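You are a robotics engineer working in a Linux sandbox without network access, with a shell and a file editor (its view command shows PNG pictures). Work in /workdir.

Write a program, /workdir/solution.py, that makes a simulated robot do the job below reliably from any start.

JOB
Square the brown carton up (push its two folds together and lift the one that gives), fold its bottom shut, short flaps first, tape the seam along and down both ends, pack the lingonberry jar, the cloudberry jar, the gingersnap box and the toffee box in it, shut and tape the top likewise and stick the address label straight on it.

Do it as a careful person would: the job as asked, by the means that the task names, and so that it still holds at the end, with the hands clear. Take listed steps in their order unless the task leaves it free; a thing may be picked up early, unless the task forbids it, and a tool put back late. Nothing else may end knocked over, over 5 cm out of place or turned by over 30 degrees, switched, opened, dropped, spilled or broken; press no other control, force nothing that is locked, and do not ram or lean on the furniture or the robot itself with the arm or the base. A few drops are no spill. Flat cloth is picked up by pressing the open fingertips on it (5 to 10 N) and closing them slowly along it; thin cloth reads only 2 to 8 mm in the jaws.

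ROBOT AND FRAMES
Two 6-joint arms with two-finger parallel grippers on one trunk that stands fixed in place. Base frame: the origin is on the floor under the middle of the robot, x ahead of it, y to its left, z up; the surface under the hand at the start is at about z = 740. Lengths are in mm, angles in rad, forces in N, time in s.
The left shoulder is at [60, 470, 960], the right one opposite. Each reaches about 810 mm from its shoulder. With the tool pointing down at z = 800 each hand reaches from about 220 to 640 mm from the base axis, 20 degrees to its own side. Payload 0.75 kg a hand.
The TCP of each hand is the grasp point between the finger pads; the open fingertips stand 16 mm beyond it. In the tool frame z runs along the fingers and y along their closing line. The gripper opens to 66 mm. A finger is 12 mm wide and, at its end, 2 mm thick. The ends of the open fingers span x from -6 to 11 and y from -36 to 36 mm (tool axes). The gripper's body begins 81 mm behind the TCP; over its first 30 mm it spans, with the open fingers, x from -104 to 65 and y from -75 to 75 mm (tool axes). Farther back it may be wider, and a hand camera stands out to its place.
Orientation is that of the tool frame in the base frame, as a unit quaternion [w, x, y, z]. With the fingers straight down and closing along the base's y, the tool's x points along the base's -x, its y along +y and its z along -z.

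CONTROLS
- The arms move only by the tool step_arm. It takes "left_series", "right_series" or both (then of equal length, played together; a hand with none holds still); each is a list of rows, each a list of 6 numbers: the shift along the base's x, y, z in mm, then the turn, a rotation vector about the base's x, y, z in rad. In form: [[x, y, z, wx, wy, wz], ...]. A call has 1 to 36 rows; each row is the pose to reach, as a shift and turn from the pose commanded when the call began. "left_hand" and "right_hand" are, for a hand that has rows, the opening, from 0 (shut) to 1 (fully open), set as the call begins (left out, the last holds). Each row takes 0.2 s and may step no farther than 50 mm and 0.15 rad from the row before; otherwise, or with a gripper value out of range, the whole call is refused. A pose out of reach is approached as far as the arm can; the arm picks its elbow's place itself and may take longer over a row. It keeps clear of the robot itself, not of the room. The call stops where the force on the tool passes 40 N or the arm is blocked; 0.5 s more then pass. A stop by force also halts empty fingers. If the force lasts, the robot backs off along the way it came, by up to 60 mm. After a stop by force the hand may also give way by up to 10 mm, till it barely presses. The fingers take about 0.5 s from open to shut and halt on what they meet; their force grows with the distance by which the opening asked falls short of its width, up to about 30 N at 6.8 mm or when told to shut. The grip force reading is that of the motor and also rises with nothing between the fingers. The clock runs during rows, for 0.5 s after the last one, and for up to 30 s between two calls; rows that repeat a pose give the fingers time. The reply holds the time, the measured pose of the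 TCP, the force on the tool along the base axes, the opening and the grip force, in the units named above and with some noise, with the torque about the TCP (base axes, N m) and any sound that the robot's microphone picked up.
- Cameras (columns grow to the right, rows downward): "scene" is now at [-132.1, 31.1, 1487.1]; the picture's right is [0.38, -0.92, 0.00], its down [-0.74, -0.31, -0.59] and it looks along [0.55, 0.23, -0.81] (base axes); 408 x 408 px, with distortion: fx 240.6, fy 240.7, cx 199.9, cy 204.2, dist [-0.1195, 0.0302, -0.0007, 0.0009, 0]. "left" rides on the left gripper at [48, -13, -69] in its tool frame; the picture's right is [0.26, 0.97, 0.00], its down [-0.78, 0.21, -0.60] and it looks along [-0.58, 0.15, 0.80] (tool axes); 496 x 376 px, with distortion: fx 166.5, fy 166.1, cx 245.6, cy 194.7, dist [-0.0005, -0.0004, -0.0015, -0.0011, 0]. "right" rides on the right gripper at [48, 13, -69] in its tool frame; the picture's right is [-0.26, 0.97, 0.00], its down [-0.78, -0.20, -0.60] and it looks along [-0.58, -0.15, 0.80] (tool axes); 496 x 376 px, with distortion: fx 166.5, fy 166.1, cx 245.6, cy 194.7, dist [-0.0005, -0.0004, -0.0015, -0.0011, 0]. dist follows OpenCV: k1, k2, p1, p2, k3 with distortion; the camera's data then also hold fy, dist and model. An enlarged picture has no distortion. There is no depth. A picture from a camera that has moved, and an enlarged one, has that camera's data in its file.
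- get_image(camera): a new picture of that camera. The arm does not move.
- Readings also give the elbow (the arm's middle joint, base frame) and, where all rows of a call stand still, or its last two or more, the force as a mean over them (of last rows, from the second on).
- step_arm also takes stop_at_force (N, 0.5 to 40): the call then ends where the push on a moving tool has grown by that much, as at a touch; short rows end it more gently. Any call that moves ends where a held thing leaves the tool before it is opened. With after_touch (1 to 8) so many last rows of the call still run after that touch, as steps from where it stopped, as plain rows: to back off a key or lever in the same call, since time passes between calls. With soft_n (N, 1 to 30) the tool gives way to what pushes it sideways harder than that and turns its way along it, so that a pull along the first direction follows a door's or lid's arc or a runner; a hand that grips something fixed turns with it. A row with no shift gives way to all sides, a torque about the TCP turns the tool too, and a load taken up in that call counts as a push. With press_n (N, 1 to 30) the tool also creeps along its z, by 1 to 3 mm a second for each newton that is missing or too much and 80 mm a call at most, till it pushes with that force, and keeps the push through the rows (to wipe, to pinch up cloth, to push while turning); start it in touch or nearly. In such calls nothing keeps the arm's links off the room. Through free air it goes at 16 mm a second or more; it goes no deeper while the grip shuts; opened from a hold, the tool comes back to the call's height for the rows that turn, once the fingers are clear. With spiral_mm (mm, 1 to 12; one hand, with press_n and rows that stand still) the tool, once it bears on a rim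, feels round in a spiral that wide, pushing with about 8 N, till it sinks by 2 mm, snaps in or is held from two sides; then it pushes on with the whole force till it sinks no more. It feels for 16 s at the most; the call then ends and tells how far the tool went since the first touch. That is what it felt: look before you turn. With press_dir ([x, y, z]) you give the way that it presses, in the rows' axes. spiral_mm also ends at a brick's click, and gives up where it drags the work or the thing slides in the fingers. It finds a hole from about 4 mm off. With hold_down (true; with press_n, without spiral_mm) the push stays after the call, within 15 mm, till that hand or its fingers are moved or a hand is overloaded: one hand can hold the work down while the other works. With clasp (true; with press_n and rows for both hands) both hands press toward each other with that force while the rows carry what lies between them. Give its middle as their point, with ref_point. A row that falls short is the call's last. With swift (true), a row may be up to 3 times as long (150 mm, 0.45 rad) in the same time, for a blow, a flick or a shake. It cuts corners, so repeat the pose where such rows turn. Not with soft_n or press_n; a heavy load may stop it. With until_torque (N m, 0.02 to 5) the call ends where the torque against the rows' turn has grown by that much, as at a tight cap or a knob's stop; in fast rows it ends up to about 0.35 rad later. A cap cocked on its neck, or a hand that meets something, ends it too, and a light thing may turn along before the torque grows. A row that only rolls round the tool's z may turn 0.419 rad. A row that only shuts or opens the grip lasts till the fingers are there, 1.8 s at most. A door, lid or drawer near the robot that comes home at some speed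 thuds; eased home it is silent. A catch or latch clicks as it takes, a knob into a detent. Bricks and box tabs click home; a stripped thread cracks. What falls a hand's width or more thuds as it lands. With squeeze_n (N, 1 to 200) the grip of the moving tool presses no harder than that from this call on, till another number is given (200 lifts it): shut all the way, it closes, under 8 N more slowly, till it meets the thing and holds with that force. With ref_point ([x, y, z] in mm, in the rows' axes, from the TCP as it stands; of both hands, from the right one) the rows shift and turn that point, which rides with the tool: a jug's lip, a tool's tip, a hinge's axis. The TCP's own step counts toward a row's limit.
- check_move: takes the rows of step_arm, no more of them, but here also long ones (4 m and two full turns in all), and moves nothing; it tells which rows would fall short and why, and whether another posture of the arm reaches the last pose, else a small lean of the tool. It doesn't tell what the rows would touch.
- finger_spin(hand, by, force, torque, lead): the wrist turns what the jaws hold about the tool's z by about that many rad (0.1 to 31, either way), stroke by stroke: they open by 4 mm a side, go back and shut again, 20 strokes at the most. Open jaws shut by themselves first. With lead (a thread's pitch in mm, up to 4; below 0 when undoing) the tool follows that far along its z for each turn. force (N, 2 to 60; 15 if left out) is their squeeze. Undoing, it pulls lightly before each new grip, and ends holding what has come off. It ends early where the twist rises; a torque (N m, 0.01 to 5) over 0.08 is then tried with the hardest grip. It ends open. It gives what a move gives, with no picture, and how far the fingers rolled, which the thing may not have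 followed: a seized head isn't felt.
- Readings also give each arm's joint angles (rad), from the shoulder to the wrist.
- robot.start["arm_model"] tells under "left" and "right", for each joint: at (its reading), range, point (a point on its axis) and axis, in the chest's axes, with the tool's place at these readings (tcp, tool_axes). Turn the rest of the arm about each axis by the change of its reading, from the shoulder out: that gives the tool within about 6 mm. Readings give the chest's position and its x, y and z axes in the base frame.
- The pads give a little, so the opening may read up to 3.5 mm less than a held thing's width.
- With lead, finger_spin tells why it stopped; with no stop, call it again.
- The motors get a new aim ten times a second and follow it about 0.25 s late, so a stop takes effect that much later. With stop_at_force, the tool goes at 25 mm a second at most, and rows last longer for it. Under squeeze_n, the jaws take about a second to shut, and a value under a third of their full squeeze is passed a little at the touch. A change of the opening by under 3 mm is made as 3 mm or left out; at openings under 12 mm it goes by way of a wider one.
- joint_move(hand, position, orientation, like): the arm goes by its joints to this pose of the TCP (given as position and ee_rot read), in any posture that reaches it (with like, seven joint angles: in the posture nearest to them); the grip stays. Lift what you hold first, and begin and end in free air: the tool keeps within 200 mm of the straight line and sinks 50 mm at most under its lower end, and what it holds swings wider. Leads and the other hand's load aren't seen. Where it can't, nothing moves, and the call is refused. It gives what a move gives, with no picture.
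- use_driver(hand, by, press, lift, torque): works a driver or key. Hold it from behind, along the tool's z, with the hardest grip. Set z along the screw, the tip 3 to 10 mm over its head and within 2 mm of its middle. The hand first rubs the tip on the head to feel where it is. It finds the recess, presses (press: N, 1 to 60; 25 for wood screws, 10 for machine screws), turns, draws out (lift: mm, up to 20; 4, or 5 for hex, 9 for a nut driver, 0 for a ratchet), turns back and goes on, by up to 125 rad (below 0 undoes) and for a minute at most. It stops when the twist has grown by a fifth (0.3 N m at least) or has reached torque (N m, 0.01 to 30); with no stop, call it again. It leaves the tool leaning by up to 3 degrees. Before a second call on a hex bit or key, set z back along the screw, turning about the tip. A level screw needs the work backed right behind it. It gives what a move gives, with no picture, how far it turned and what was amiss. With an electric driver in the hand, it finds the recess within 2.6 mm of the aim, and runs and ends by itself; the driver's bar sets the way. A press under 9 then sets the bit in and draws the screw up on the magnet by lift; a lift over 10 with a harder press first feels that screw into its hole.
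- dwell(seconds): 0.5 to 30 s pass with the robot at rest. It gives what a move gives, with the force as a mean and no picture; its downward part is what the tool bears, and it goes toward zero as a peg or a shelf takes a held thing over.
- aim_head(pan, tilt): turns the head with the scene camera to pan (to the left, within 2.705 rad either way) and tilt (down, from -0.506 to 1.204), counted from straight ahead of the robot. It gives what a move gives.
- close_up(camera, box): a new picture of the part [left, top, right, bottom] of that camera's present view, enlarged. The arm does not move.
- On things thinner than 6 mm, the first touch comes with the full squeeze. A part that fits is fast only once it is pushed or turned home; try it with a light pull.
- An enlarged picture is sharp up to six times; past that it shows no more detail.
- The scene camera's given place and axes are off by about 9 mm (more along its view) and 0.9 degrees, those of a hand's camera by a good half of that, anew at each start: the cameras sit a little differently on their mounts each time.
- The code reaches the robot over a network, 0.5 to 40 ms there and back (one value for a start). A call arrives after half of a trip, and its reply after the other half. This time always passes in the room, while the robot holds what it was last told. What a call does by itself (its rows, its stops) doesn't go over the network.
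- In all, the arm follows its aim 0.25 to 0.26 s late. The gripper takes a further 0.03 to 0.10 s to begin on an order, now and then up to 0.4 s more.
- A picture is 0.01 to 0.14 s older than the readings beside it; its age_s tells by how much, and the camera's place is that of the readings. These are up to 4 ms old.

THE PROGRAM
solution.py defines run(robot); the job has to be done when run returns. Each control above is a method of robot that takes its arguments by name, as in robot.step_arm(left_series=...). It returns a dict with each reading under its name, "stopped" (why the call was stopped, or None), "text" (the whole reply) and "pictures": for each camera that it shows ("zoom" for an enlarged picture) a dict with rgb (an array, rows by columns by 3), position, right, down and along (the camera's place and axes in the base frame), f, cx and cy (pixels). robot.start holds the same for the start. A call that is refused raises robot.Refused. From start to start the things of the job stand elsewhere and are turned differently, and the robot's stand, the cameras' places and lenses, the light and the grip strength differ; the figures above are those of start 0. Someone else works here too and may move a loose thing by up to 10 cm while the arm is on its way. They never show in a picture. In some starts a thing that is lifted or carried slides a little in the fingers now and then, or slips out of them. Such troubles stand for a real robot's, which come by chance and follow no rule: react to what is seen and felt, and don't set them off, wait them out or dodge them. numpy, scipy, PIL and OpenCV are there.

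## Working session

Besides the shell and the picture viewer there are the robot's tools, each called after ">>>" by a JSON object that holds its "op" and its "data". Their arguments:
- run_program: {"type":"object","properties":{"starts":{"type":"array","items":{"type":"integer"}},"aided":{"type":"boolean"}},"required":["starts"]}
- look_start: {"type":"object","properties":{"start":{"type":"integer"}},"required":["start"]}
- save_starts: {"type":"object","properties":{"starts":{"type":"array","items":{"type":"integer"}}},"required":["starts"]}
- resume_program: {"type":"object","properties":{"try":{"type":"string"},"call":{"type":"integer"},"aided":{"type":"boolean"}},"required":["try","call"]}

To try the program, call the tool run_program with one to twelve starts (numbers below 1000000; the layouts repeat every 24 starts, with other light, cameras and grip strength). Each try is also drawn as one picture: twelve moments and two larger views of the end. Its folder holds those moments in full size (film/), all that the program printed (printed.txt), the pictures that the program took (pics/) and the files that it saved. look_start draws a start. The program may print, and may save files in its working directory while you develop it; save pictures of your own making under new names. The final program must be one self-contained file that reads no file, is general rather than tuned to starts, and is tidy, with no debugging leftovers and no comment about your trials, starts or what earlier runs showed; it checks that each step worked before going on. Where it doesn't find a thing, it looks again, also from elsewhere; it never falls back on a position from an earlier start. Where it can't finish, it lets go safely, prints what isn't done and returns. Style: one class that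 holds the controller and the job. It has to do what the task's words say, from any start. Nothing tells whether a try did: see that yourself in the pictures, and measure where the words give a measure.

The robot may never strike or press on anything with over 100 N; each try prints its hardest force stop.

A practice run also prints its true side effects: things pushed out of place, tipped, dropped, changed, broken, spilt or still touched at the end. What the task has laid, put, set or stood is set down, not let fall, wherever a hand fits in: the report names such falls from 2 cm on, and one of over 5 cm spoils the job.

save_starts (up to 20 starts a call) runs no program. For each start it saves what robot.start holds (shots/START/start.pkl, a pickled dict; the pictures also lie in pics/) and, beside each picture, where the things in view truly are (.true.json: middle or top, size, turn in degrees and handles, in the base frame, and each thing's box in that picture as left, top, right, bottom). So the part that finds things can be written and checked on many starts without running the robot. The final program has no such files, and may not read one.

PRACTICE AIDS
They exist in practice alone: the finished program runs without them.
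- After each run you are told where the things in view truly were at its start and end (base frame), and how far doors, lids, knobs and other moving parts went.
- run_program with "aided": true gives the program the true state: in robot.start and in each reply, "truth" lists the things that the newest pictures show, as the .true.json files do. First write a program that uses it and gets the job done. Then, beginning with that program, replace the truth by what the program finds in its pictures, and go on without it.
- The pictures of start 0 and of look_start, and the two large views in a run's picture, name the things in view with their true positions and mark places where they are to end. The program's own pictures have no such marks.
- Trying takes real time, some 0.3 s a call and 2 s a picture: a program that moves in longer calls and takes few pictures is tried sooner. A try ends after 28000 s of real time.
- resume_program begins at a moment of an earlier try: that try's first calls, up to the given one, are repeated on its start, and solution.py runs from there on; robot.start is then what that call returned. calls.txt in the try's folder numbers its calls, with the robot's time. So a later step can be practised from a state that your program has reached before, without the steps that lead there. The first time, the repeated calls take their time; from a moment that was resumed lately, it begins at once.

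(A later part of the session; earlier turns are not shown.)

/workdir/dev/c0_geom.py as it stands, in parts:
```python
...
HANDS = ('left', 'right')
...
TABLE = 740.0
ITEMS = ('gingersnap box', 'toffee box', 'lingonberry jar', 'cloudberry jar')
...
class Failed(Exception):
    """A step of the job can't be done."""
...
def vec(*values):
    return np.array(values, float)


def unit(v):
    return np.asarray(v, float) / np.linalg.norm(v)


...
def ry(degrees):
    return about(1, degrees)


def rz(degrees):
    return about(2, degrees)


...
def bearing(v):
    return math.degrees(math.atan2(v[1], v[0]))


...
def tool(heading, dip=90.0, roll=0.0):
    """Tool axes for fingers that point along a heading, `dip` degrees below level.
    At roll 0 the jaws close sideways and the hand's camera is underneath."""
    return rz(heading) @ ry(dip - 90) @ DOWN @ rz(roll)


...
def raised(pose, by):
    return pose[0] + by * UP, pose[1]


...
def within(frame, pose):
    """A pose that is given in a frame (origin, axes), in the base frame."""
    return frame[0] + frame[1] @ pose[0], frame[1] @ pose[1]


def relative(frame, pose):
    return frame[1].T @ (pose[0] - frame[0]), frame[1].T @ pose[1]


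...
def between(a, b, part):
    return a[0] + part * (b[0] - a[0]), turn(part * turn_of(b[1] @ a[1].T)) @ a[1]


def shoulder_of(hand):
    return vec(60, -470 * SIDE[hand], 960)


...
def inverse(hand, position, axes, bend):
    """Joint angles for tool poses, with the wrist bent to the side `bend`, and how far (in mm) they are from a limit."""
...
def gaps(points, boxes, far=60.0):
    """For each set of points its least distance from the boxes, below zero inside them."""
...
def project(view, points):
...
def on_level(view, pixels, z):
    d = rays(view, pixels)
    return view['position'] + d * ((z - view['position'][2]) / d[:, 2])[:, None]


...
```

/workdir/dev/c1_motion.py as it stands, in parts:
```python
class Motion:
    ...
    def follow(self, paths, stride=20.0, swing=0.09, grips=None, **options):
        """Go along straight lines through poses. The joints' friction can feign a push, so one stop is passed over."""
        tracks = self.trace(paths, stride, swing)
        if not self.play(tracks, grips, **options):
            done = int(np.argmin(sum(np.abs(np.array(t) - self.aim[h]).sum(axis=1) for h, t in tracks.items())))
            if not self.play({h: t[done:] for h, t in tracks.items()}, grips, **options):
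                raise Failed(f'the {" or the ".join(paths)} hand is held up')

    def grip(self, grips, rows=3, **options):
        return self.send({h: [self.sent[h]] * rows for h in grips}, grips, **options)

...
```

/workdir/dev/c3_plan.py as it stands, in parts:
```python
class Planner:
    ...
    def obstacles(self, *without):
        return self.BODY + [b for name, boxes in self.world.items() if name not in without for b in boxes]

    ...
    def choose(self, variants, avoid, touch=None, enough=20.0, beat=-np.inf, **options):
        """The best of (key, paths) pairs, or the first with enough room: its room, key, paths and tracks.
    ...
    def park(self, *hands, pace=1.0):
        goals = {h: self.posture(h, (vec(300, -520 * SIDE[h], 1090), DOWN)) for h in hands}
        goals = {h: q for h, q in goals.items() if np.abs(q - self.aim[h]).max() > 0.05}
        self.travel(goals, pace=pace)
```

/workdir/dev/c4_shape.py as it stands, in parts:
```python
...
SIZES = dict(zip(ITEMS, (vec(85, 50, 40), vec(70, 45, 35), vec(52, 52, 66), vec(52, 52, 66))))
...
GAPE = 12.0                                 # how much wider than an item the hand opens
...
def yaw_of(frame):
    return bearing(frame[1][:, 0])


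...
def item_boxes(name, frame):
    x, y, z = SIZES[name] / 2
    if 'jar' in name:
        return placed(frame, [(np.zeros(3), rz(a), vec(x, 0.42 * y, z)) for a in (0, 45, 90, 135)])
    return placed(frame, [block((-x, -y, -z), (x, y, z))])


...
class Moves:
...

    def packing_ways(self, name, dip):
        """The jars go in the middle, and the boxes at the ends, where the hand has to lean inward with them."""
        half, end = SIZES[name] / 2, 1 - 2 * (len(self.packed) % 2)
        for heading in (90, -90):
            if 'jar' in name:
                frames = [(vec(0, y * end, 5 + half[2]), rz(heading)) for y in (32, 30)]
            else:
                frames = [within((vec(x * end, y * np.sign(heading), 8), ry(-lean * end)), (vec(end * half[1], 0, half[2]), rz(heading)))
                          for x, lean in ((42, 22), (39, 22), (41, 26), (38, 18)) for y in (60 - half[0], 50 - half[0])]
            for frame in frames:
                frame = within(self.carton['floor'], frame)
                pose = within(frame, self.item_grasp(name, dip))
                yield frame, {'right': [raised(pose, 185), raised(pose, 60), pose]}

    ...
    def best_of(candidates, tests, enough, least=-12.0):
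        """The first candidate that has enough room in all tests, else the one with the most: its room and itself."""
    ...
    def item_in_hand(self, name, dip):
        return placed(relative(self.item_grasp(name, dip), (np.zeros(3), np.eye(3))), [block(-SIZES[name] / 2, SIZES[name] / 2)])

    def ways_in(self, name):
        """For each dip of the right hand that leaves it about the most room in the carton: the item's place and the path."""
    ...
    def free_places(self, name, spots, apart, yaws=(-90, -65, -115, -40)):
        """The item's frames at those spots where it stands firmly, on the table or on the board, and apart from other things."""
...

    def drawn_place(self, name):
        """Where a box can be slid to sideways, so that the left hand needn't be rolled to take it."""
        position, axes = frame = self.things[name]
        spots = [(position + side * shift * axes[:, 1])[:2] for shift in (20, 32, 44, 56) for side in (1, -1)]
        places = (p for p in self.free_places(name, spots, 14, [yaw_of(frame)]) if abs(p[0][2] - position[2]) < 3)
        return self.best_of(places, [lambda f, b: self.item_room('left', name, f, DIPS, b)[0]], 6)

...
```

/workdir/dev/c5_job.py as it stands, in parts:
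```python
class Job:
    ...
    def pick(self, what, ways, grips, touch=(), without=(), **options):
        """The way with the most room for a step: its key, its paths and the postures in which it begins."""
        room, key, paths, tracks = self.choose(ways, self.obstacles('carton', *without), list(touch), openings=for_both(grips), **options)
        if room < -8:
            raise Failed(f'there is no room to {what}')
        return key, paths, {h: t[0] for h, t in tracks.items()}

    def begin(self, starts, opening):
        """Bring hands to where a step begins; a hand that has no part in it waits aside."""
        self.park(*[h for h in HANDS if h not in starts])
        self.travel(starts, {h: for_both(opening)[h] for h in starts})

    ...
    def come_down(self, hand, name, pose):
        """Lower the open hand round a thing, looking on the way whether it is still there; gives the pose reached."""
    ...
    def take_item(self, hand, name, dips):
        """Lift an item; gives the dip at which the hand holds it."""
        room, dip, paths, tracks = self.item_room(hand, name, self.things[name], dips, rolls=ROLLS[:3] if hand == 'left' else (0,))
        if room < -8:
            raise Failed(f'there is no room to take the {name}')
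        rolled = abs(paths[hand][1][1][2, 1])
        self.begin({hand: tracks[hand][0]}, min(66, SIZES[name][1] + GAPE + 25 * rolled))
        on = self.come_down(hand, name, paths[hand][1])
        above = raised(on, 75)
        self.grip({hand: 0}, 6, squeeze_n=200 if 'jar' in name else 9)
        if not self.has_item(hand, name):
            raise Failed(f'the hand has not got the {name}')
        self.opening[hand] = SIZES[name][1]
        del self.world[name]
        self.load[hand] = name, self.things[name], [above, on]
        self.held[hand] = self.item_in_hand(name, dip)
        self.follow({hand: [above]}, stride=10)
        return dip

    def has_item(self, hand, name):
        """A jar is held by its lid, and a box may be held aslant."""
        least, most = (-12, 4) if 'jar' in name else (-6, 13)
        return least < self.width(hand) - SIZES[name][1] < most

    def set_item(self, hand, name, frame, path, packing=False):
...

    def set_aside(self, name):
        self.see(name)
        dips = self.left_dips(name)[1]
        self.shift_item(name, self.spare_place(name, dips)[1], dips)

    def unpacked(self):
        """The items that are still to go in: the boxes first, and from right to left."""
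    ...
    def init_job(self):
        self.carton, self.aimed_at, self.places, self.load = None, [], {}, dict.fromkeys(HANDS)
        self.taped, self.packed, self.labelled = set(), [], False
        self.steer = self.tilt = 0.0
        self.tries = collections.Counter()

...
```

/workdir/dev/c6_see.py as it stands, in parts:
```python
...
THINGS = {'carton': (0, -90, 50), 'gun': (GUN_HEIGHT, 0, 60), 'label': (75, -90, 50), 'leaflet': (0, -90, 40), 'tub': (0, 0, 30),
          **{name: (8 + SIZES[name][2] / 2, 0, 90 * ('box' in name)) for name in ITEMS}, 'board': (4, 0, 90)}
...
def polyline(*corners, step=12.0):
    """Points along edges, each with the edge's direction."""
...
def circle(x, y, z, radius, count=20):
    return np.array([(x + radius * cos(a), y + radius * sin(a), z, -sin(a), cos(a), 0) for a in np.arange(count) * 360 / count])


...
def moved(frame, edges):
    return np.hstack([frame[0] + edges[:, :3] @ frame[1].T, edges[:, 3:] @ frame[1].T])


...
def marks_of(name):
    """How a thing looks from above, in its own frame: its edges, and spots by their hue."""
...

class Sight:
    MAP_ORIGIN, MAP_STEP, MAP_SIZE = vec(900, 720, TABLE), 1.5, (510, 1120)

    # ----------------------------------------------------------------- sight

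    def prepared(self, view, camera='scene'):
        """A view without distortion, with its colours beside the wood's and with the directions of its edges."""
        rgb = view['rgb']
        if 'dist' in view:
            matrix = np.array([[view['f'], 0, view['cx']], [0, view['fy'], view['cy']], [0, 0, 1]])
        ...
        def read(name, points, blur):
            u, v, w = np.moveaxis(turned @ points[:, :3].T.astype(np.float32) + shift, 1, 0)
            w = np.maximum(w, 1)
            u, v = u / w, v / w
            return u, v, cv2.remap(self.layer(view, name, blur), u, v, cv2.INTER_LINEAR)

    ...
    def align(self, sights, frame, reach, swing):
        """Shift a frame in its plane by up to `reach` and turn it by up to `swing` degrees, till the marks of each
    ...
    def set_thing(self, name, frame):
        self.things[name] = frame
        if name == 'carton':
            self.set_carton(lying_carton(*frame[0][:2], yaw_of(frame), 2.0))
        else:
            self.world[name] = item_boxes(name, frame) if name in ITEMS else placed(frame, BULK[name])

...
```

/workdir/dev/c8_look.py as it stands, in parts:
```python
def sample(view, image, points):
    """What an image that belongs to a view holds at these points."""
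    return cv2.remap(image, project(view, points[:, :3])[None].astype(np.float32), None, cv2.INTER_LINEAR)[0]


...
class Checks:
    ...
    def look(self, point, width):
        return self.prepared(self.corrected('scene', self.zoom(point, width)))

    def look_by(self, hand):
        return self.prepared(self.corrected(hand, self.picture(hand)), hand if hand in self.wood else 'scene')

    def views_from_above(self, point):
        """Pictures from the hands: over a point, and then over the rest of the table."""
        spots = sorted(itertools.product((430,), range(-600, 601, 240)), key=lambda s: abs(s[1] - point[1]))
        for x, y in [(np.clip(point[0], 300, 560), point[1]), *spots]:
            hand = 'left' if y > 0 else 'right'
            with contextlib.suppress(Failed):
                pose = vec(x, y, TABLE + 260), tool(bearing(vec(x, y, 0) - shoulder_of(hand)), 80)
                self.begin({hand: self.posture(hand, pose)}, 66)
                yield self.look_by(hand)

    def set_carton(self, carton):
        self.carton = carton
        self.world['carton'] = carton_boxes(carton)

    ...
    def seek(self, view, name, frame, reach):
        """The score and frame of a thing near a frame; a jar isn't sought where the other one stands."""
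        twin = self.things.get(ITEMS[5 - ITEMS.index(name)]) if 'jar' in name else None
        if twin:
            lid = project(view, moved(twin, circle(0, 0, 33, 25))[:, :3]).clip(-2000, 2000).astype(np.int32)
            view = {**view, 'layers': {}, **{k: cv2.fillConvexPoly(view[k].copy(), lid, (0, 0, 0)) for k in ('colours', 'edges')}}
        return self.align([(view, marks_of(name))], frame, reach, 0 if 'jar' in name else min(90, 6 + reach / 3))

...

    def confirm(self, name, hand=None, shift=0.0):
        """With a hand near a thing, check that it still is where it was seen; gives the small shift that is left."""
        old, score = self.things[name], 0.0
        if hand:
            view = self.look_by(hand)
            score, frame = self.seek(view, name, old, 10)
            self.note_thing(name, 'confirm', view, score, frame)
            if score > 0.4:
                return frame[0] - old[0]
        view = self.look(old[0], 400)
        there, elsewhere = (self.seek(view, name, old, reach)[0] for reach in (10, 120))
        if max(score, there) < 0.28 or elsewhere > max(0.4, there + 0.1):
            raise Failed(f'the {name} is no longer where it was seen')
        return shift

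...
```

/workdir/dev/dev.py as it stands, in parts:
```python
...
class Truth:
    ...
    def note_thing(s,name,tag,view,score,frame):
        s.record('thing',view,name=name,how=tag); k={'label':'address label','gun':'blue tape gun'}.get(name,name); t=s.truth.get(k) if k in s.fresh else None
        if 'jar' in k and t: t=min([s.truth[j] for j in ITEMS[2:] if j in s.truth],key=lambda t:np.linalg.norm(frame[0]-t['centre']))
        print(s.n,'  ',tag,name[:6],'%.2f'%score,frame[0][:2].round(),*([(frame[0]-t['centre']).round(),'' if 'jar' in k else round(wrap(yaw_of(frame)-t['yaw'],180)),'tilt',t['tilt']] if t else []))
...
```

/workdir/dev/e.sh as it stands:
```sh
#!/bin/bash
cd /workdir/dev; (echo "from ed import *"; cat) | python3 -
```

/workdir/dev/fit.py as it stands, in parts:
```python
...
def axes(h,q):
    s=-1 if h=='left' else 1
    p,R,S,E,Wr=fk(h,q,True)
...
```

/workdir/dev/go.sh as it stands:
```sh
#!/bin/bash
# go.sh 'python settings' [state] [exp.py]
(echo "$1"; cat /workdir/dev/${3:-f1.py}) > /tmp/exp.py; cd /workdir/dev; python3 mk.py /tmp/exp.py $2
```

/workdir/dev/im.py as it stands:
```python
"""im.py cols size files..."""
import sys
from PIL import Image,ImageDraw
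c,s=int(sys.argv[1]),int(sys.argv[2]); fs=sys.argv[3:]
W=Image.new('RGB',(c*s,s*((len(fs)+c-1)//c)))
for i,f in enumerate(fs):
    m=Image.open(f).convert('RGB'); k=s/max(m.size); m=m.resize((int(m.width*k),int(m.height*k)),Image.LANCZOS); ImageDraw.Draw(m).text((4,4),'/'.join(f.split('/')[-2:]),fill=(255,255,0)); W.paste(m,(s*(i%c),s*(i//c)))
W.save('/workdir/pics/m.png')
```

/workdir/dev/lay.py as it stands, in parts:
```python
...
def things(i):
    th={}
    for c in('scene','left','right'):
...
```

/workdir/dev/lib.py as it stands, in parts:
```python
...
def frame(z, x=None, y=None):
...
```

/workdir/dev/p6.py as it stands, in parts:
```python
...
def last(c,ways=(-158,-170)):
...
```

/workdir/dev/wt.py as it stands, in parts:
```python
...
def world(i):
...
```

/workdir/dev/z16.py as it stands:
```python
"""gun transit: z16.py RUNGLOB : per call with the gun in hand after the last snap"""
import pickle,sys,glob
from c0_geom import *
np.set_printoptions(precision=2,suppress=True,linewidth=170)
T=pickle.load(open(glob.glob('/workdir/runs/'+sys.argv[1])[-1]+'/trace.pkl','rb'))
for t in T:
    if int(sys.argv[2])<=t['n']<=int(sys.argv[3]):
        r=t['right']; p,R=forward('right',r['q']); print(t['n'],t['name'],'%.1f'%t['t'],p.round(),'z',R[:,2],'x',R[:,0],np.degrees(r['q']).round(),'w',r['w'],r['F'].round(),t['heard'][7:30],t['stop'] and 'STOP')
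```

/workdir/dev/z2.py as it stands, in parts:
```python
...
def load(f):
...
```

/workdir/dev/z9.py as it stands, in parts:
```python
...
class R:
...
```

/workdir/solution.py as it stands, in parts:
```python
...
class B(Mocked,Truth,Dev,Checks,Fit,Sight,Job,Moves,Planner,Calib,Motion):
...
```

>>> {"op": "run_program", "data": {"starts": [197], "aided": true}}

```text
start 197: the program ran to its end; ended at 466 s after 255 calls; force stops 0; side effects: none; picture: runs/124_start197/film.png
truly, at the start (base frame, mm): brown carton middle [440.0, -160.0, 742.0], turned -99.0 degrees; lingonberry jar middle [428.0, 331.0, 781.0], turned -86.0 degrees; brown carton inside top [396.0, -153.0, 813.0], turned -99.0 degrees; cloudberry jar middle [435.0, 221.0, 781.0], turned -86.0 degrees; gingersnap box middle [342.0, 325.0, 768.0], turned -86.0 degrees; toffee box middle [349.0, 215.0, 765.0], turned -86.0 degrees; address label middle [534.0, 130.0, 815.0], turned -90.0 degrees; brown carton left bottom flap middle [363.0, -117.0, 748.0], turned to 0.0 degrees (shut 90.0, open 0.0); brown carton front bottom flap middle [355.0, -147.0, 742.0], turned to 0.0 degrees (shut 90.0, open 0.0); brown carton left wall middle [445.0, -130.0, 748.0], turned to 2.0 degrees (shut 90.0, open 0.0); brown carton left top flap middle [526.0, -142.0, 748.0], turned to 0.0 degrees (shut 90.0, open 0.0); brown carton back bottom flap middle [334.0, -285.0, 751.0], turned to 0.0 degrees (shut 90.0, open 0.0); brown carton front top flap middle [526.0, -173.0, 742.0], turned to 0.0 degrees (shut 90.0, open 0.0); brown carton back wall middle [419.0, -298.0, 751.0], turned to 178.0 degrees (shut 90.0, open 0.0); preserve board middle [390.0, 273.0, 744.0], turned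 -86.0 degrees; brown carton back top flap middle [505.0, -311.0, 751.0], turned to 0.0 degrees (shut 90.0, open 0.0)
truly, at the end (base frame, mm): brown carton middle [302.0, -177.0, 861.0], turned -51.0 degrees; lingonberry jar middle [428.0, 331.0, 781.0], turned -86.0 degrees; brown carton inside top [358.0, -132.0, 906.0], turned -51.0 degrees; cloudberry jar middle [435.0, 221.0, 781.0], turned -86.0 degrees; gingersnap box middle [342.0, 325.0, 768.0], turned -86.0 degrees; toffee box middle [349.0, 215.0, 765.0], turned -86.0 degrees; address label middle [534.0, 130.0, 815.0], turned -90.0 degrees; blue tape gun middle [427.0, -509.0, 769.0], turned 5.0 degrees; brown carton right bottom flap middle [402.0, -184.0, 905.0], turned to 95.5 degrees (shut 90.0, open 0.0); brown carton right wall middle [424.0, -212.0, 861.0], turned to 88.3 degrees (shut 90.0, open 0.0); brown carton front bottom flap middle [330.0, -155.0, 912.0], turned to 90.4 degrees (shut 90.0, open 0.0); preserve board middle [390.0, 273.0, 744.0], turned -86.0 degrees
truly, parts that move: brown carton left bottom flap turns from 90 (shut) to 0 (open) degrees: 0 at the start, -2.5 to 147.2 on the way, 92.3 at the end; brown carton front bottom flap turns from 90 (shut) to 0 (open) degrees: 0 at the start, -1.5 to 90.6 on the way, 90.4 at the end; brown carton left wall turns from 90 (shut) to 0 (open) degrees: 2 at the start, 2 to 135.1 on the way, 88.3 at the end; brown carton left top flap turns from 90 (shut) to 0 (open) degrees: 0 at the start, 0 to 0 on the way, 0 at the end; brown carton back bottom flap turns from 90 (shut) to 0 (open) degrees: 0 at the start, -1.7 to 90.7 on the way, 90.6 at the end; brown carton front top flap turns from 90 (shut) to 0 (open) degrees: 0 at the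 start, -1.5 to 1.5 on the way, 0.4 at the end; brown carton back wall turns from 90 (shut) to 0 (open) degrees: 178 at the start, 45 to 178 on the way, 91.7 at the end; brown carton back top flap turns from 90 (shut) to 0 (open) degrees: 0 at the start, 0 to 3 on the way, 1.2 at the end
EXC KeyError('until') [('run', 2856), ('run', 2874), ('run', 2119), ('do_job', 2096), ('next_step', 2827)]
```

```bash
cd /workdir/dev; grep -E 'grasp|pick|way|>>|REF' ../runs/124_start197/log.txt | cut -c1-150 | tail -14; n=$(grep 'heard: snap' ../runs/124_start197/log.txt | tail -1 | awk '{print $2}'); python3 z16.py 124_start197 $((n-1)) $((n+9)); E=../runs/121_start197/pics; ls $E | grep png | awk -F_ '$1>170 && $1<275' | tr '\n' ' '; for d in ../runs/123_*; do echo "${d: -3}: $(grep -E 'grasp' $d/log.txt | awk '{printf "%s/%s ", $5,$NF}')"; done
```

```text
183   grasp 0.63 turn -1 err [ 3. -1. -1.] w 22.0
193   grasp 0.53 turn -2 err [-2. -1.  3.] w 22.0
224   grasp 0.67 turn -1 err [ 1. -5. -1.] w 22.0
  >> 236 heard: snap
237   grasp 0.29 turn -13 err [ -4. -26.  42.] w 23.2
237   grasp 0.29 turn -13 err [ -4. -26.  42.] w 23.2
242   grasp 0.69 turn -13 err [ 3. -1. -1.] w 22.0
235 step_arm 416.5 [171. 107. 940.] z [0.79 0.61 0.01] x [ 0.59 -0.77 -0.22] [  96.   41.   93.   67.  -68. -119.] w 23.2 [ 1. -8. -0.]  None
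236 step_arm 420.8 [ 181.   97. 1123.] z [ 0.79  0.61 -0.01] x [ 0.55 -0.72 -0.43] [  95.   21.   88.   79.  -59. -133.] w 23.2 [ -1.   1. -12.] snap None
238 step_arm 426.5 [ 355.   90. 1104.] z [ 0.6   0.77 -0.22] x [-0.17 -0.15 -0.97] [ 67.  19.  87.  82. -14. -76.] w 22.0 [ 1.  5. -9.]  None
239 joint_move 427.7 [ 434.   35. 1115.] z [ 0.45  0.86 -0.24] x [-0.71  0.18 -0.68] [ 49.  17.  86.  85.  13. -43.] w 22.0 [ 3.  4. -8.]  None
240 step_arm 435.5 [ 418. -320. 1136.] z [-0.2   0.94 -0.29] x [0.18 0.33 0.93] [ -5.   9.  92.  70. 103.  89.] w 21.6 [15. -0. -3.]  None
241 step_arm 440.0 [ 379. -515.  920.] z [-0.06  0.91 -0.41] x [1.   0.06 0.01] [-34.  25. 108.  46.  98. 125.] w 22.0 [ 2. -0.  1.]  None
243 step_arm 441.4 [ 381. -516.  920.] z [ 0.14  0.9  -0.4 ] x [ 0.99 -0.12  0.08] [-38.  21. 116.  53.  91. 122.] w 22.0 [ 9. -6. -9.]  None
244 step_arm 444.5 [ 383. -520.  792.] z [ 0.15  0.84 -0.52] x [ 0.99 -0.11  0.11] [-37.  37. 116.  53.  73. 107.] w 22.0 [-7.  3.  2.]  None
245 step_arm 448.8 [ 382. -531.  764.] z [ 0.21  0.02 -0.98] x [0.98 0.07 0.21] [-13.  18. 134.  13.  16. 151.] w 22.0 [ 6. -3. -1.]  None
173_zoom.png 175_zoom.png 185_zoom.png 187_zoom.png 202_zoom.png 203_zoom.png 206_right.png 208_right.png 209_zoom.png 215_right.png 221_zoom.png 226_right.png 227_zoom.png 260_right.png 273_right.png 180: -1/22.0 3/22.0 3/22.0 -7/22.8 -8/22.0 -2/22.4 5/22.0 5/22.0 -14/24.5 -21/24.5 -17/23.1 -28/23.1 
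181: -3/22.0 -3/22.0 -2/22.0 -21/23.8 -21/23.8 -16/22.0 -3/22.0 -4/22.0 -4/22.0 -9/25.5 -51/25.5 -17/22.0 
182: -18/22.1 -18/22.1 -18/22.1 -2/22.3 2/21.8 3/21.8 4/21.8 4/21.8 -5/21.8 -5/21.8 -4/21.8 -7/22.1 -6/21.8 
183: -2/22.1 2/21.8 2/21.8 3/21.8 2/21.8 -0/21.9 -0/21.8 0/21.8 0/21.9 -2/21.8 
184: -1/21.8 -1/21.8 -1/21.8 1/22.0 -0/21.8 0/21.8 1/21.8 1/21.8 -3/21.8 -11/21.8 
188: -2/21.8 0/21.8 1/21.8 -10/23.1 -10/23.1 -8/21.8 -1/21.8 -1/21.8 0/21.8 -10/22.8 -10/22.8 -8/21.8 
190: -1/21.9 -1/21.9 -1/21.9 0/22.1 -0/21.9 -1/21.9 -1/21.9 -0/21.9 -6/21.9 -2/21.9 
191: -4/22.1 -5/22.1 -7/21.8 -7/21.8 1/22.4 6/21.8 6/21.8 -3/22.6 -3/22.6 -3/21.8 -2/22.4 -4/22.1 -4/21.8 -22/23.4 -22/23.4 -5/21.8 
193: -2/21.9 -1/21.9 -1/21.9 -8/22.8 -10/21.9 -1/21.9 -1/21.9 -0/21.9 -14/23.3 -13/21.9 
194: -3/22.0 3/22.0 4/22.0 -11/22.0 1/22.0 -2/22.0 -1/22.0 0/22.0 -0/22.0 -3/22.0 
196: -0/22.0 0/21.6 0/21.6 1/22.0 -1/21.6 
200: 0/22.1 1/21.8 1/21.8 -14/23.0 -14/23.0 -7/21.8 0/22.1 1/21.8 1/21.8 -1/22.1 -2/21.8 
```

```bash
cd /workdir/dev; sed -n '/def clearance/,/def free_way/p' c3_plan.py | head -75; cat z11.py | head -30
```

```text
    def clearance(self, hand, track, avoid, touch=None, opening=None, held=None):
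        """The arm's least distance from the boxes and the table at each posture.
        With `touch`, the fingertips and what they hold may meet those boxes and the table."""
        elbow, wrist, upper, fore, _, axes = arm_frames(hand, np.asarray(track))
        ahead = np.cross(upper[..., 1], UP)
        fingers, tips = self.finger_points(self.opening[hand] if opening is None else opening)
        held = self.held[hand] if held is None else held
        ends = np.concatenate([fingers[tips]] + ([skin(held, 24)] if held else []))
        turned = np.swapaxes(axes, 1, 2)
        origin = (wrist + 200 * axes[..., 2])[:, None]
        body = origin + np.concatenate([fingers[~tips], self.PALM_SKIN]) @ turned
        ends = origin + ends @ turned
        forearm = elbow[:, None] + self.FOREARM_SKIN @ np.swapaxes(fore, 1, 2)
        strict = avoid + list(touch or ())
        least = np.min([gaps(body, strict), gaps(forearm, strict), body[..., 2].min(axis=1) - TABLE,
                        gaps(ends, avoid), np.einsum('ij,ij->i', wrist - shoulder_of(hand), ahead) - 70], axis=0)
        edges = rims(avoid)                                 # a sheet may pass between the points on the arm
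        edges = edges[edges[:, 2] > TABLE + 50]
        if len(edges):
            least = np.min([least, gaps((edges - origin) @ axes, self.PALM), gaps((edges - elbow[:, None]) @ fore, self.FOREARM)], axis=0)
        if hand == 'right' and self.grasp and held:         # the gun would swivel in a steep hand, above all with its nose up
            least = np.minimum(least, 300 * (0.52 - np.abs(axes[:, 2, 2]) - 0.15 * np.maximum(axes[:, 2, 0] - 0.2, 0)))
        return least if touch is not None else np.minimum(least, ends[..., 2].min(axis=1) - TABLE)

    def rate(self, paths, avoid, touch=None, openings=None, held=None, beat=-np.inf, bends=None, kink=-1.0):
        """How well the hands can follow their poses: the least room (mm) to limits and obstacles, and the tracks.
        The wrists have to stay bent by `kink`."""
        openings, held, score, tracks = openings or {}, held or {}, 40.0, {}
        options = {}
        for hand, poses in subdivide(paths, 30, 0.17).items():
            options[hand] = []
            for bend in (bends[hand],) if bends else (1, -1):
                track, room = inverse(hand, *poses, bend)
                room = room.min() - 60 * max(0.0, np.abs(np.diff(track, axis=0)).max() - 0.5) - 4 * (bend < 0)
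                room = min(room, 80 * (np.abs(track[:, 4]).min() - kink))
                options[hand].append((room, bend, track))
            score = min(score, max(options[hand])[0])
        for hand, found in options.items():
            if score <= beat:
                return score, None
            tracks[hand] = max(found)[2]
            score = min(score, self.clearance(hand, tracks[hand], avoid, touch, openings.get(hand), held.get(hand)).min())
        if len(tracks) == 2 and score > beat:
            for k in np.unique(np.linspace(0, len(tracks['left']) - 1, 6).astype(int)):
                right = self.arm_boxes('right', tracks['right'][k], openings.get('right'), held.get('right'))
                score = min(score, 12 + self.clearance('left', tracks['left'][k:k + 1], [], right, openings.get('left'), []).min())
        return score, tracks

    def choose(self, variants, avoid, touch=None, enough=20.0, beat=-np.inf, **options):
        """The best of (key, paths) pairs, or the first with enough room: its room, key, paths and tracks.
        Hands that don't depend on each other come with their own (key, path) pairs; a tuple holds groups of variants."""
        best = (beat, None, None, None)
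        if isinstance(variants, tuple):
            for group in variants:
                if best[0] < enough:
                    best = max(best, self.choose(group, avoid, touch, enough, best[0], **options), key=lambda b: b[0])
            return best
        if isinstance(variants, dict):
            found = {}
            for hand, own in variants.items():
                found[hand] = self.choose(((key, {hand: path}) for key, path in own), avoid, touch, enough, beat, **options)
                if found[hand][2] is None:
                    return best
            variants = [({h: f[1] for h, f in found.items()}, {h: f[2][h] for h, f in found.items()})]
        for key, paths in variants:
            score, tracks = self.rate(paths, avoid, touch, beat=best[0] + 0.5, **options)
            if score > best[0] + 0.5:
                best = (score, key, paths, tracks)
                if score >= enough:
                    break
        return best

    def free_way(self, hand, goal, avoid, opening):
import sys,pickle,glob,time,runpy,numpy as np
g=runpy.run_path('/workdir/solution.py'); globals().update({k:v for k,v in g.items() if not k.startswith('__')})
class R:
    Refused=KeyError
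    start=pickle.load(open('/workdir/shots/0/start.pkl','rb'))
for D in sorted(sum([glob.glob('/workdir/runs/'+a) for a in sys.argv[1:]],[])):
    L=open(D+'/log.txt').read().splitlines(); n=[int(l.split()[1]) for l in L if l.startswith('==') and ' tape ' in l]
    if not n: continue
    T=pickle.load(open(D+'/trace.pkl','rb')); b=B(R()); b.__dict__.update(pickle.load(open(D+'/at%03d.pkl'%n[0],'rb')))
    G=sorted(set(int(l.split()[0]) for l in L if ' grasp ' in l))
    if len(G)<5: continue
    q=lambda k:[t for t in T if t['n']<=k][-1]['right']['aim']
    b.set_grasp(GUN_GRASP); del b.world['gun']; b.opening['right']=22; out=[]
    first=next(t for t in T if t['n']>G[0] and t['right']['aim'][4]<-0.8)['right']['aim']
    for a,c in ((q(G[0]),first),(q(G[3]),q(G[4]))):
        b.aim['right']=a; t=time.time()
        try: way=b.free_way('right',c,b.obstacles()+b.arm_boxes('left',b.aim['left']),22)
        except Failed: out.append('FAILED'); continue
        Rr=forward('right',np.array(b.sweep('right',way,0.6)))[1]; k=np.argmax(np.abs(Rr[:,2,2]))
        up=np.abs(Rr[:,2,2])[Rr[:,2,0]>0.3]
        out.append('%d pts %3d rows zz %.2f (xz %.2f) noseup %.2f %.1fs'%(len(way),len(Rr),Rr[k,2,2],Rr[k,2,0],up.max() if len(up) else 0,time.time()-t))
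    print(D[-12:],' | '.join(out),flush=True)
```

```bash
cd /workdir/dev; sed -i 's|out.append(.%d pts.*|load=0.26*Rr[:,2,0]-0.97*Rr[:,2,2]; out.append("%d pts %3d rows load %.2f noseup %.2f %.1fs"%(len(way),len(Rr),np.abs(load).max(),load[Rr[:,2,0]>0.5].max() if (Rr[:,2,0]>0.5).any() else 0,time.time()-t))|' z11.py; ./go.sh 'MISHAPS=4'; python3 z11.py '123_start1[89][0134]' > /tmp/a.txt; ./e.sh <<'EOF'
sub('c3_plan.py',"""            least = np.minimum(least, 300 * (0.52 - np.abs(axes[:, 2, 2]) - 0.15 * np.maximum(axes[:, 2, 0] - 0.2, 0)))
""","""            nose = np.maximum(axes[:, 2, 0] - 0.2, 0)
            least = np.minimum(least, 300 * (0.52 - np.abs(axes[:, 2, 2] - 0.25 * nose) - 0.2 * nose))
""")
sub('c8_look.py',"""            if score > 0.4:
                return frame[0] - old[0]
""","""            if score > 0.4:
                return frame[0] - old[0]
            if self.seek(view, name, old, 110)[0] > max(0.45, score + 0.1):
                raise Failed(f'the {name} has been moved')
""")
EOF
./go.sh 'MISHAPS=4'; python3 z11.py '123_start1[89][0134]' > /tmp/b.txt; sort -s -k1,1 /tmp/a.txt /tmp/b.txt
```

```text
   way right 3.3s [-54  39  81  30 119 118] [ -1  14 122 -91 115 132] [-31  -5  91 -93  -7 103] [-11  29 114 -61 -69  87]
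   way right 4.6s [-42  29 100  35 108 119] [-18  12  82  90  85 149] [  7   7  88  82  44 121] [ 5 -5 62 49 44 47] [-25  11 117 -79 -74 116] [-12  35 110 -64 -71  96]
   way right 3.4s [  97    8  107   75  -58 -127] [  6   9 103  92 108  28] [-18  30 112  71  87  84] [-44  28 102  36 107 118]
   way right 3.2s [-54  39  81  30 119 118] [ -1  14 122 -91 115 132] [-31  -5  91 -93  -7 103] [-11  29 114 -61 -69  87]
123_start180 5 pts  79 rows load 0.52 noseup 0.52 1.6s | 2 pts  78 rows load 0.56 noseup 0.56 2.3s
123_start180 5 pts  85 rows load 0.44 noseup 0.36 1.8s | 3 pts  88 rows load 0.42 noseup 0.40 2.2s
123_start181 4 pts  92 rows load 0.55 noseup 0.55 1.6s | 4 pts  87 rows load 0.52 noseup 0.52 1.4s
123_start181 5 pts  92 rows load 0.48 noseup 0.39 4.6s | 3 pts  82 rows load 0.42 noseup 0.42 3.4s
123_start183 4 pts  81 rows load 0.53 noseup 0.53 1.7s | 3 pts  84 rows load 0.56 noseup 0.56 2.0s
123_start183 4 pts  81 rows load 0.44 noseup 0.38 1.9s | 2 pts  82 rows load 0.44 noseup 0.41 1.9s
123_start184 3 pts  85 rows load 0.54 noseup 0.00 3.3s | 3 pts  88 rows load 0.53 noseup 0.53 0.8s
123_start184 3 pts  85 rows load 0.54 noseup 0.00 3.2s | 3 pts  83 rows load 0.43 noseup 0.42 2.4s
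123_start190 4 pts  92 rows load 0.51 noseup 0.51 1.8s | 3 pts  91 rows load 0.58 noseup 0.54 1.9s
123_start190 5 pts  86 rows load 0.44 noseup 0.42 1.9s | 2 pts  82 rows load 0.45 noseup 0.41 2.0s
123_start191 3 pts  71 rows load 0.50 noseup 0.49 1.4s | 1 pts   6 rows load 0.40 noseup 0.00 0.0s
123_start191 3 pts  74 rows load 0.45 noseup 0.23 1.6s | 1 pts   6 rows load 0.40 noseup 0.00 0.0s
123_start193 4 pts  88 rows load 0.53 noseup 0.53 1.5s | 3 pts  83 rows load 0.57 noseup 0.57 1.6s
123_start193 4 pts  87 rows load 0.46 noseup 0.38 2.4s | 3 pts  83 rows load 0.41 noseup 0.39 2.2s
123_start194 4 pts  81 rows load 0.53 noseup 0.53 1.6s | 3 pts  82 rows load 0.50 noseup 0.50 1.9s
123_start194 5 pts  84 rows load 0.44 noseup 0.38 1.8s | 2 pts  83 rows load 0.43 noseup 0.37 1.7s
```

```bash
cd /workdir/dev; grep -n -A12 "^def tool\|^def item_boxes\|^def reaching" c0_geom.py c4_shape.py | cut -d- -f3- | cut -c1-160 | head -60; sed -n '/def enlarged/,/def [a-z_]*(/p' c1_motion.py c2_cal.py c3_plan.py | head -20; grep -n "JOINT_RANGE =" -A2 c0_geom.py; python3 im.py 2 500 ../runs/123_start196/s404_thing.png ../runs/123_start196/s406_thing.png
```

```text
c0_geom.py:90:def tool(heading, dip=90.0, roll=0.0):
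    """Tool axes for fingers that point along a heading, `dip` degrees below level.
    At roll 0 the jaws close sideways and the hand's camera is underneath."""
    return rz(heading) @ ry(dip - 90) @ DOWN @ rz(roll)


c0_geom.py:96:def reaching(point, axes, spot):
    """The tool pose that puts its `spot` (tool axes) at a point."""
    return point - axes @ np.asarray(spot, float), axes


def raised(pose, by):
    return pose[0] + by * UP, pose[1]


def backed(pose, by):
    return pose[0] - by * pose[1][:, 2], pose[1]



c4_shape.py:51:def item_boxes(name, frame):
    x, y, z = SIZES[name] / 2
    if 'jar' in name:
        return placed(frame, [(np.zeros(3), rz(a), vec(x, 0.42 * y, z)) for a in (0, 45, 90, 135)])
    return placed(frame, [block((-x, -y, -z), (x, y, z))])


def standing_carton(x, y, yaw, top, upper=(0, 0, 0, 0), lean=90.0):
    floor = (vec(x, y, TABLE), rz(yaw))
    return {'floor': floor, 'frame': raised(floor, top - 54), 'lean': lean, 'upper': vec(*upper),
            'lower': np.full(4, 90.0 * (top == UPRIGHT)), 'top': top}


    def enlarged(self, camera, box):
        return self.call('close_up', camera=camera, box=[int(round(v)) for v in box])['pictures']['zoom']


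class Calib:
    # ----------------------------------------------------------- calibration

    @staticmethod
    def grain(image):
19:JOINT_RANGE = np.array([[-3.054, 3.054], [-1.815, 1.221], [0.035, 3.106],
20-                        [-3.054, 3.054], [-1.832, 2.199], [-3.054, 3.054]])
21-RIM = np.array([(x / 5, 0, z / 2) for x in range(-5, 6) for z in range(-2, 3) if abs(x) == 5 or abs(z) == 2])
```

View /workdir/pics/m.png

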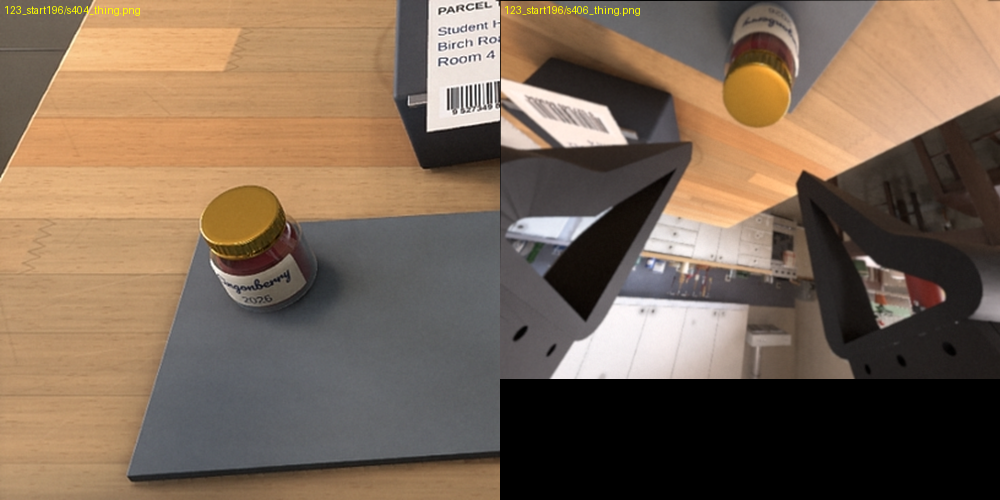

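```bash
cd /workdir/dev; ./e.sh <<'EOF'
sub('c6_see.py',"""class Sight:
""","""def marks_of_fallen_jar(eye):
    \"\"\"How a jar looks that lies with its lid along x, for an eye at a place in that frame.\"\"\"
    def shown(z, radius, least):
        rim = circle(0, 0, z, radius)
        return rim[rim[:, 1] > least]

    side, ahead = unit(np.cross(eye, (1, 0, 0))), unit(eye)[0]
    frame = np.zeros(3), np.column_stack([side, np.cross((1, 0, 0), side), (1, 0, 0)])
    sides = [polyline((s * radius, 0, a), (s * radius, 0, b), step=6) for s in (1, -1) for radius, a, b in ((24.5, -28, 10), (21.7, 21, 33))]
    edges = np.concatenate([*sides, shown(33, 21.7, -30 * (ahead > 0.2)), shown(22, 21.7, 0), shown(-31, 23, -30 * (ahead < -0.2))])
    return moved(frame, edges), {'gold': moved(frame, shown(27.5, 21.7, 9))}


class Sight:
""")
between('c8_look.py',"""    def views_from_above(self, point):""","""    def set_carton(self, carton):""",'''    def views_from_above(self, point):
        """Pictures from the hands, each with the spot that it shows best: of a point, and then of the rest of the table."""
        spots = sorted(itertools.product((330, 560), range(-600, 601, 240)), key=lambda s: math.dist(s, point[:2]))
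        for x, y in [point[:2], *spots]:
            hand, spot = 'left' if y > 0 else 'right', vec(x, y, point[2])
            heading = bearing(spot - shoulder_of(hand))
            ways = ((None, {hand: [raised((spot - back * rz(heading)[:, 0], tool(heading, dip)), z) for z in (height + 5, height)]})
                    for back, height, dip in ((0, 230, 92), (40, 220, 82), (110, 200, 66), (190, 200, 55)))
            with contextlib.suppress(Failed):
                self.begin(self.pick('look from above', ways, 66, self.world['carton'])[2], 66)
                yield self.look_by(hand), spot

''')
between('c8_look.py',"""        return self.align([(view, marks_of(name))], frame, reach, 0 if 'jar' in name""","""    def confirm(self, name, hand=None""",'''        if name in self.fallen:
            return self.align([(view, marks_of_fallen_jar((view['position'] - frame[0]) @ frame[1]))], frame, reach, 12)
        return self.align([(view, marks_of(name))], frame, reach, 0 if 'jar' in name else min(90, 6 + reach / 3))

    def resting(self, view, name, frame):
        """An item's frame, moved along the line of sight till the item rests on the table or on the board."""
        level = TABLE + 8 * (gaps(vec(*frame[0][:2], TABLE + 4)[None, None], self.world['board'])[0] < 0)
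        return on_level(view, project(view, frame[0]), level + SIZES[name][1 if name in self.fallen else 2] / 2)[0], frame[1]

    def see(self, name):
        """Look for a thing where it was, then farther round, and then with the hands, which also see a jar that has fallen over."""
        def views():
            for width, reach in ((260, 15), (600, 150), (1400, 600)):
                yield self.look(old[0], width + 2 * size), old[0], reach, False
            for view, spot in self.views_from_above(old[0]):
                for fallen in (False, True)[:1 + ('jar' in name)]:
                    yield view, spot, 170, fallen
            self.park(*HANDS)

        old = self.things.get(name) or (vec(450, 0, TABLE + THINGS[name][0]), rz(THINGS[name][1]))
        size, fixtures = np.abs(marks_of(name)[0][:, :2]).max(), self.world.get('tub', []) + self.world.get('leaflet', [])
        for view, middle, reach, fallen in views():
            self.fallen = self.fallen - {name} | ({name} if fallen else set())
            found = [self.seek(view, name, (middle, old[1] @ rz(yaw)), reach) for yaw in range(0, 1 + 340 * fallen, 24)]
            if name in ITEMS:
                found = [(score, self.resting(view, name, frame)) for score, frame in found]
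            if reach > 15:
                view = view if reach == 170 else self.look(found[0][1][0], 260 + 2 * size)
                found = [self.seek(view, name, frame, 12) for _, frame in found]
            score, frame = max(found, key=lambda f: f[0])
            self.note_thing(name, 'see%d' % reach + 'f' * fallen, view, score, frame)
            if score > (0.38 if reach == 15 and np.linalg.norm(frame[0] - old[0]) < 8 else 0.45) and gaps(frame[0][None, None], fixtures)[0] > 15:
                return self.set_thing(name, frame)
        self.fallen.discard(name)
        raise Failed(f'the {name} is not to be seen')

''')
sub('c4_shape.py',"""    def packing_ways(self, name, dip):""",'''    @staticmethod
    def belly_ways(hand, frames, dip, roll):
        """Down onto a jar, or onto its place, with the jaws round its belly; the dip counts for a jar that stands."""
        for frame in frames:
            pose = within(frame, (vec(0, 0, -2), tool(0, dip, roll)))
            yield frame, {hand: [raised(pose, 80), raised(pose, 3)]}

    def packing_ways(self, name, dip):''')
sub('c4_shape.py',"""    def drawn_place(self, name):""",'''    def righting_way(self, name):
        """How a fallen jar can be taken and stood up: the room, and the hand with its dip and roll and the jar's new frame."""
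        def room(choice, frame, beat):
            hand, dip, roll, _ = choice
            return self.choose(self.belly_ways(hand, [frame], dip, roll), self.obstacles(name), [], 6, beat, openings={hand: 66}, bends={hand: 1})[0]

        position, axes = self.things[name]
        lying, best = (position, axes @ ry(90)), (-8.0, None)
        spots = sorted(itertools.product(range(260, 501, 40), range(-300, 501, 40)), key=lambda p: math.dist(p, (350, position[1])))
        places = list(itertools.islice(self.free_places(name, spots, 35), 8))
        for hand, (dip, roll) in itertools.product(HANDS, ((35, 0), (45, 0), (55, 0), (50, 180), (27, 0), (60, 180), (20, 0))):
            first = room((hand, dip, roll, None), lying, best[0])
            if best[0] < 6 and first > best[0] + 1.5:
                choices = ((hand, dip, roll, (p, rz(bearing(p - shoulder_of(hand)) + yaw))) for p, _ in places for yaw in (0, 45, -45, 180))
                found = self.best_of(choices, [lambda c, b: min(first, room(c, c[3], b))], min(6, first), best[0])
                best = found if found[1] else best
        return best

    def drawn_place(self, name):''')
sub('c5_job.py',"""        least, most = (-12, 4) if 'jar' in name else (-6, 13)
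""","""        least, most = (-12, 4) if 'jar' in name else (-14, 13)
""")
sub('c5_job.py',"""A jar is held by its lid, and a box may be held aslant.""","""A jar is held by its lid, and a box may be held aslant or lie on its side.""")
between('c5_job.py',"""        self.begin({hand: tracks[hand][0]}, min(66, SIZES[name][1] + GAPE + 25 * rolled))""","""    def has_item(self, hand, name):""",'''        self.begin({hand: tracks[hand][0]}, min(66, SIZES[name][1] + GAPE + 25 * rolled))
        self.lift_item(hand, name, paths[hand][1], self.item_in_hand(name, dip))
        return dip

    def lift_item(self, hand, name, pose, bulk):
        on = self.come_down(hand, name, pose)
        above = raised(on, 75)
        self.grip({hand: 0}, 6, squeeze_n=200 if 'jar' in name else 9)
        if not self.has_item(hand, name):
            raise Failed(f'the hand has not got the {name}')
        self.opening[hand] = SIZES[name][1]
        del self.world[name]
        self.load[hand], self.held[hand] = (name, self.things[name], [above, on]), bulk
        self.follow({hand: [above]}, stride=10)

''')
sub('c5_job.py',"""    def set_aside(self, name):
        self.see(name)
""",'''    def right_jar(self, name):
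        """Take a jar that has fallen over by its belly, and set it down upright."""
        choice = self.righting_way(name)[1]
        if choice is None:
            raise Failed(f'there is no room to stand the {name} up')
        hand, dip, roll, place = choice
        (_, first), (_, last) = self.belly_ways(hand, [within(self.things[name], (np.zeros(3), ry(90))), place], dip, roll)
        self.begin({hand: inverse(hand, *first[hand][0], 1)[0]}, 66)
        self.lift_item(hand, name, first[hand][1], item_boxes(name, relative(last[hand][1], place)))
        self.set_item(hand, name, place, last[hand])
        self.fallen.discard(name)
        self.park(hand)

    def set_aside(self, name):
        self.see(name)
        if name in self.fallen:
            return self.right_jar(name)
''')
sub('c5_job.py',"""        self.see(name)
        ways, frame = self.ways_in(name), self.things[name]
""","""        self.see(name)
        if name in self.fallen:
            return self.right_jar(name)
        ways, frame = self.ways_in(name), self.things[name]
""")
sub('c5_job.py',"""        self.taped, self.packed, self.labelled = set(), [], False
""","""        self.taped, self.packed, self.fallen, self.labelled = set(), [], set(), False
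""")
EOF
./go.sh 'MISHAPS=4'; cat f1.py mk.py; cat > z18.py <<'EOF'
import sys,glob,pickle,runpy,numpy as np,cv2,time
exec(open('z9.py').read().split("def replay")[0])
D='/workdir/runs/123_start196/'; name='lingonberry jar'; ims=[]
for n in (431,433,435):
    d=pickle.load(open(D+'d%d_thing.pkl'%n,'rb')); b=B(R()); b.__dict__.update(pickle.load(open(D+'at445.pkl','rb'))); v=b.prepared(d['view'],'left'); b.fallen={name}; t=time.time()
    found=[b.seek(v,name,(vec(380,371,781),rz(y)),170) for y in range(0,341,24)]
    found=[b.seek(v,name,b.resting(v,name,f),12) for _,f in found]; found.sort(key=lambda f:-f[0])
    print(n,v['position'].round(),[('%.2f'%s,f[0].round(),round(yaw_of(f))) for s,f in found[:4]],d['truth'][name]['centre'],'%.1f'%(time.time()-t))
    f=found[0][1]; m=marks_of_fallen_jar((v['position']-f[0])@f[1]); print('  edges',b.align([(v,(m[0],{}))],f,1,0)[0],sample(v,v['colours'],moved(f,m[1]['gold'])).round(2).tolist())
    im=cv2.resize(v['rgb'],None,fx=6,fy=6,interpolation=cv2.INTER_CUBIC)
    for u,w in (project(v,moved(f,m[0])[:,:3])*6+2.5).astype(int): cv2.circle(im,(u,w),2,(0,255,0),-1)
    u,w=(project(v,f[0])[0]*6).astype(int).clip(200,2000); ims.append(im[w-200:w+200,u-200:u+200])
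cv2.imwrite('/workdir/pics/m.png',np.hstack(ims)[...,::-1])
b.things[name]=f=(vec(422,413,770),rz(20)); t=time.time(); print(b.righting_way(name),time.time()-t)
for p in((422,413),(330,200),(300,30),(430,100)):
    out=[]
    for yaw in range(0,360,30):
        b.things[name]=(vec(*p,770),rz(yaw)); r,c=b.righting_way(name); out.append('%.0f%s'%(r,'%s%d/%d'%(c[0][0],c[1],c[2]) if c else '-'))
    print(p,*out)
EOF
python3 z18.py
```

```text
def run(robot):
    B(robot).run()
#!/usr/bin/env python3
"""mk.py exp.py [state.pkl]: builds ../solution.py for an experiment"""
import sys,glob,base64,zlib,re,py_compile
src=''.join(open(f).read() for f in sorted(glob.glob('/workdir/dev/c[0-9]*.py')))
classes=[c for c in re.findall(r'^class (\w+):',src,re.M)]
src+='\n'+open('/workdir/dev/dev.py').read()
src+='\nclass B(Mocked,Truth,Dev,%s):\n    def __init__(self,robot):\n        self.truth={}; self.fresh=set(); self.robot=robot; self.init_motion(robot); self.init_job()\n        if STATE:\n            st=pickle.load(open(STATE,"rb")); st.pop("heard",0); st["push"]={}; self.__dict__.update(st)\n            if "aim" not in st: [(self.restart(h),self.resync(h)) for h in HANDS]\n        self.take_truth(robot.start)\n'%','.join(classes[::-1])
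src+='import base64,zlib\nSTATE=%r\n'%(__import__('os').path.abspath(sys.argv[2]) if len(sys.argv)>2 else None)
src+=open(sys.argv[1]).read()+'\nrun=quiet(run)\n'
open('/workdir/solution.py','w').write(src); py_compile.compile('/workdir/solution.py',doraise=True)
431 [ 318.  382. 1059.] [('0.39', array([418., 414., 774.]), 28), ('0.39', array([418., 414., 774.]), 28), ('0.39', array([418., 414., 774.]), 23), ('0.33', array([418., 410., 774.]), 35)] [421.7, 413.0, 773.0] 1.4
  edges 0.3672516644001007 [[0.3499999940395355, -0.009999999776482582, 0.07000000029802322], [0.2800000011920929, -0.05999999865889549, 0.11999999731779099], [0.17000000178813934, -0.07000000029802322, 0.12999999523162842], [-0.1899999976158142, 0.019999999552965164, 0.3700000047683716], [-0.30000001192092896, 0.05000000074505806, 0.4099999964237213], [-0.4699999988079071, 0.11999999731779099, 0.5], [-0.3400000035762787, 0.12999999523162842, 0.4099999964237213]]
433 [ 369.  368. 1061.] [('0.42', array([419., 415., 774.]), 25), ('0.42', array([419., 415., 774.]), 26), ('0.42', array([419., 415., 774.]), 24), ('0.38', array([425., 409., 766.]), 42)] [421.7, 413.0, 773.0] 1.5
  edges 0.3670748770236969 [[0.2800000011920929, -0.05999999865889549, 0.019999999552965164], [0.23999999463558197, -0.10999999940395355, 0.019999999552965164], [0.10999999940395355, -0.10999999940395355, 0.11999999731779099], [-0.25, -0.009999999776482582, 0.3100000023841858], [-0.5400000214576721, 0.029999999329447746, 0.4699999988079071], [-0.7099999785423279, 0.14000000059604645, 0.550000011920929], [-0.6899999976158142, 0.1599999964237213, 0.5199999809265137]]
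435 [ 377.  573. 1061.] [('0.21', array([385., 602., 766.]), -146), ('0.21', array([386., 597., 766.]), 34), ('0.20', array([491., 551., 766.]), -91), ('0.19', array([504., 559., 766.]), 178)] [421.7, 413.0, 773.0] 2.1
  edges 0.256675660610199 [[0.10999999940395355, -0.019999999552965164, -0.009999999776482582], [0.10000000149011612, -0.019999999552965164, -0.009999999776482582], [0.2800000011920929, -0.05999999865889549, -0.10000000149011612], [0.029999999329447746, -0.07999999821186066, -0.15000000596046448], [0.009999999776482582, -0.09000000357627869, -0.15000000596046448], [-0.009999999776482582, -0.09000000357627869, -0.15000000596046448], [-0.019999999552965164, -0.09000000357627869, -0.15000000596046448]]
(np.float64(6.4253126040133415), ('left', 35, 0, (array([380., 380., 781.]), array([[ 0.9, -0.5,  0. ],
       [ 0.5,  0.9,  0. ],
       [ 0. ,  0. ,  1. ]])))) 0.020613670349121094
(422, 413) 6l35/0 6l35/0 6l35/0 6l35/0 6l35/0 6l35/0 11l45/0 6l35/0 6l35/0 6l50/180 6l50/180 6l50/180
(330, 200) 6l50/180 6l50/180 11l35/0 13l35/0 11l35/0 8l27/0 6l50/180 6l50/180 11l35/0 11l35/0 11l35/0 11l35/0
(300, 30) -8- -8- 13l35/0 13l35/0 -8- 3l50/180 2l50/180 -2l50/180 -8- -8- -8- -8-
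(430, 100) -1l27/0 6l27/0 -4l50/180 5l50/180 6l45/0 14l35/0 7l35/0 -1l27/0 -8- -8- -6l20/0 -4l20/0
```

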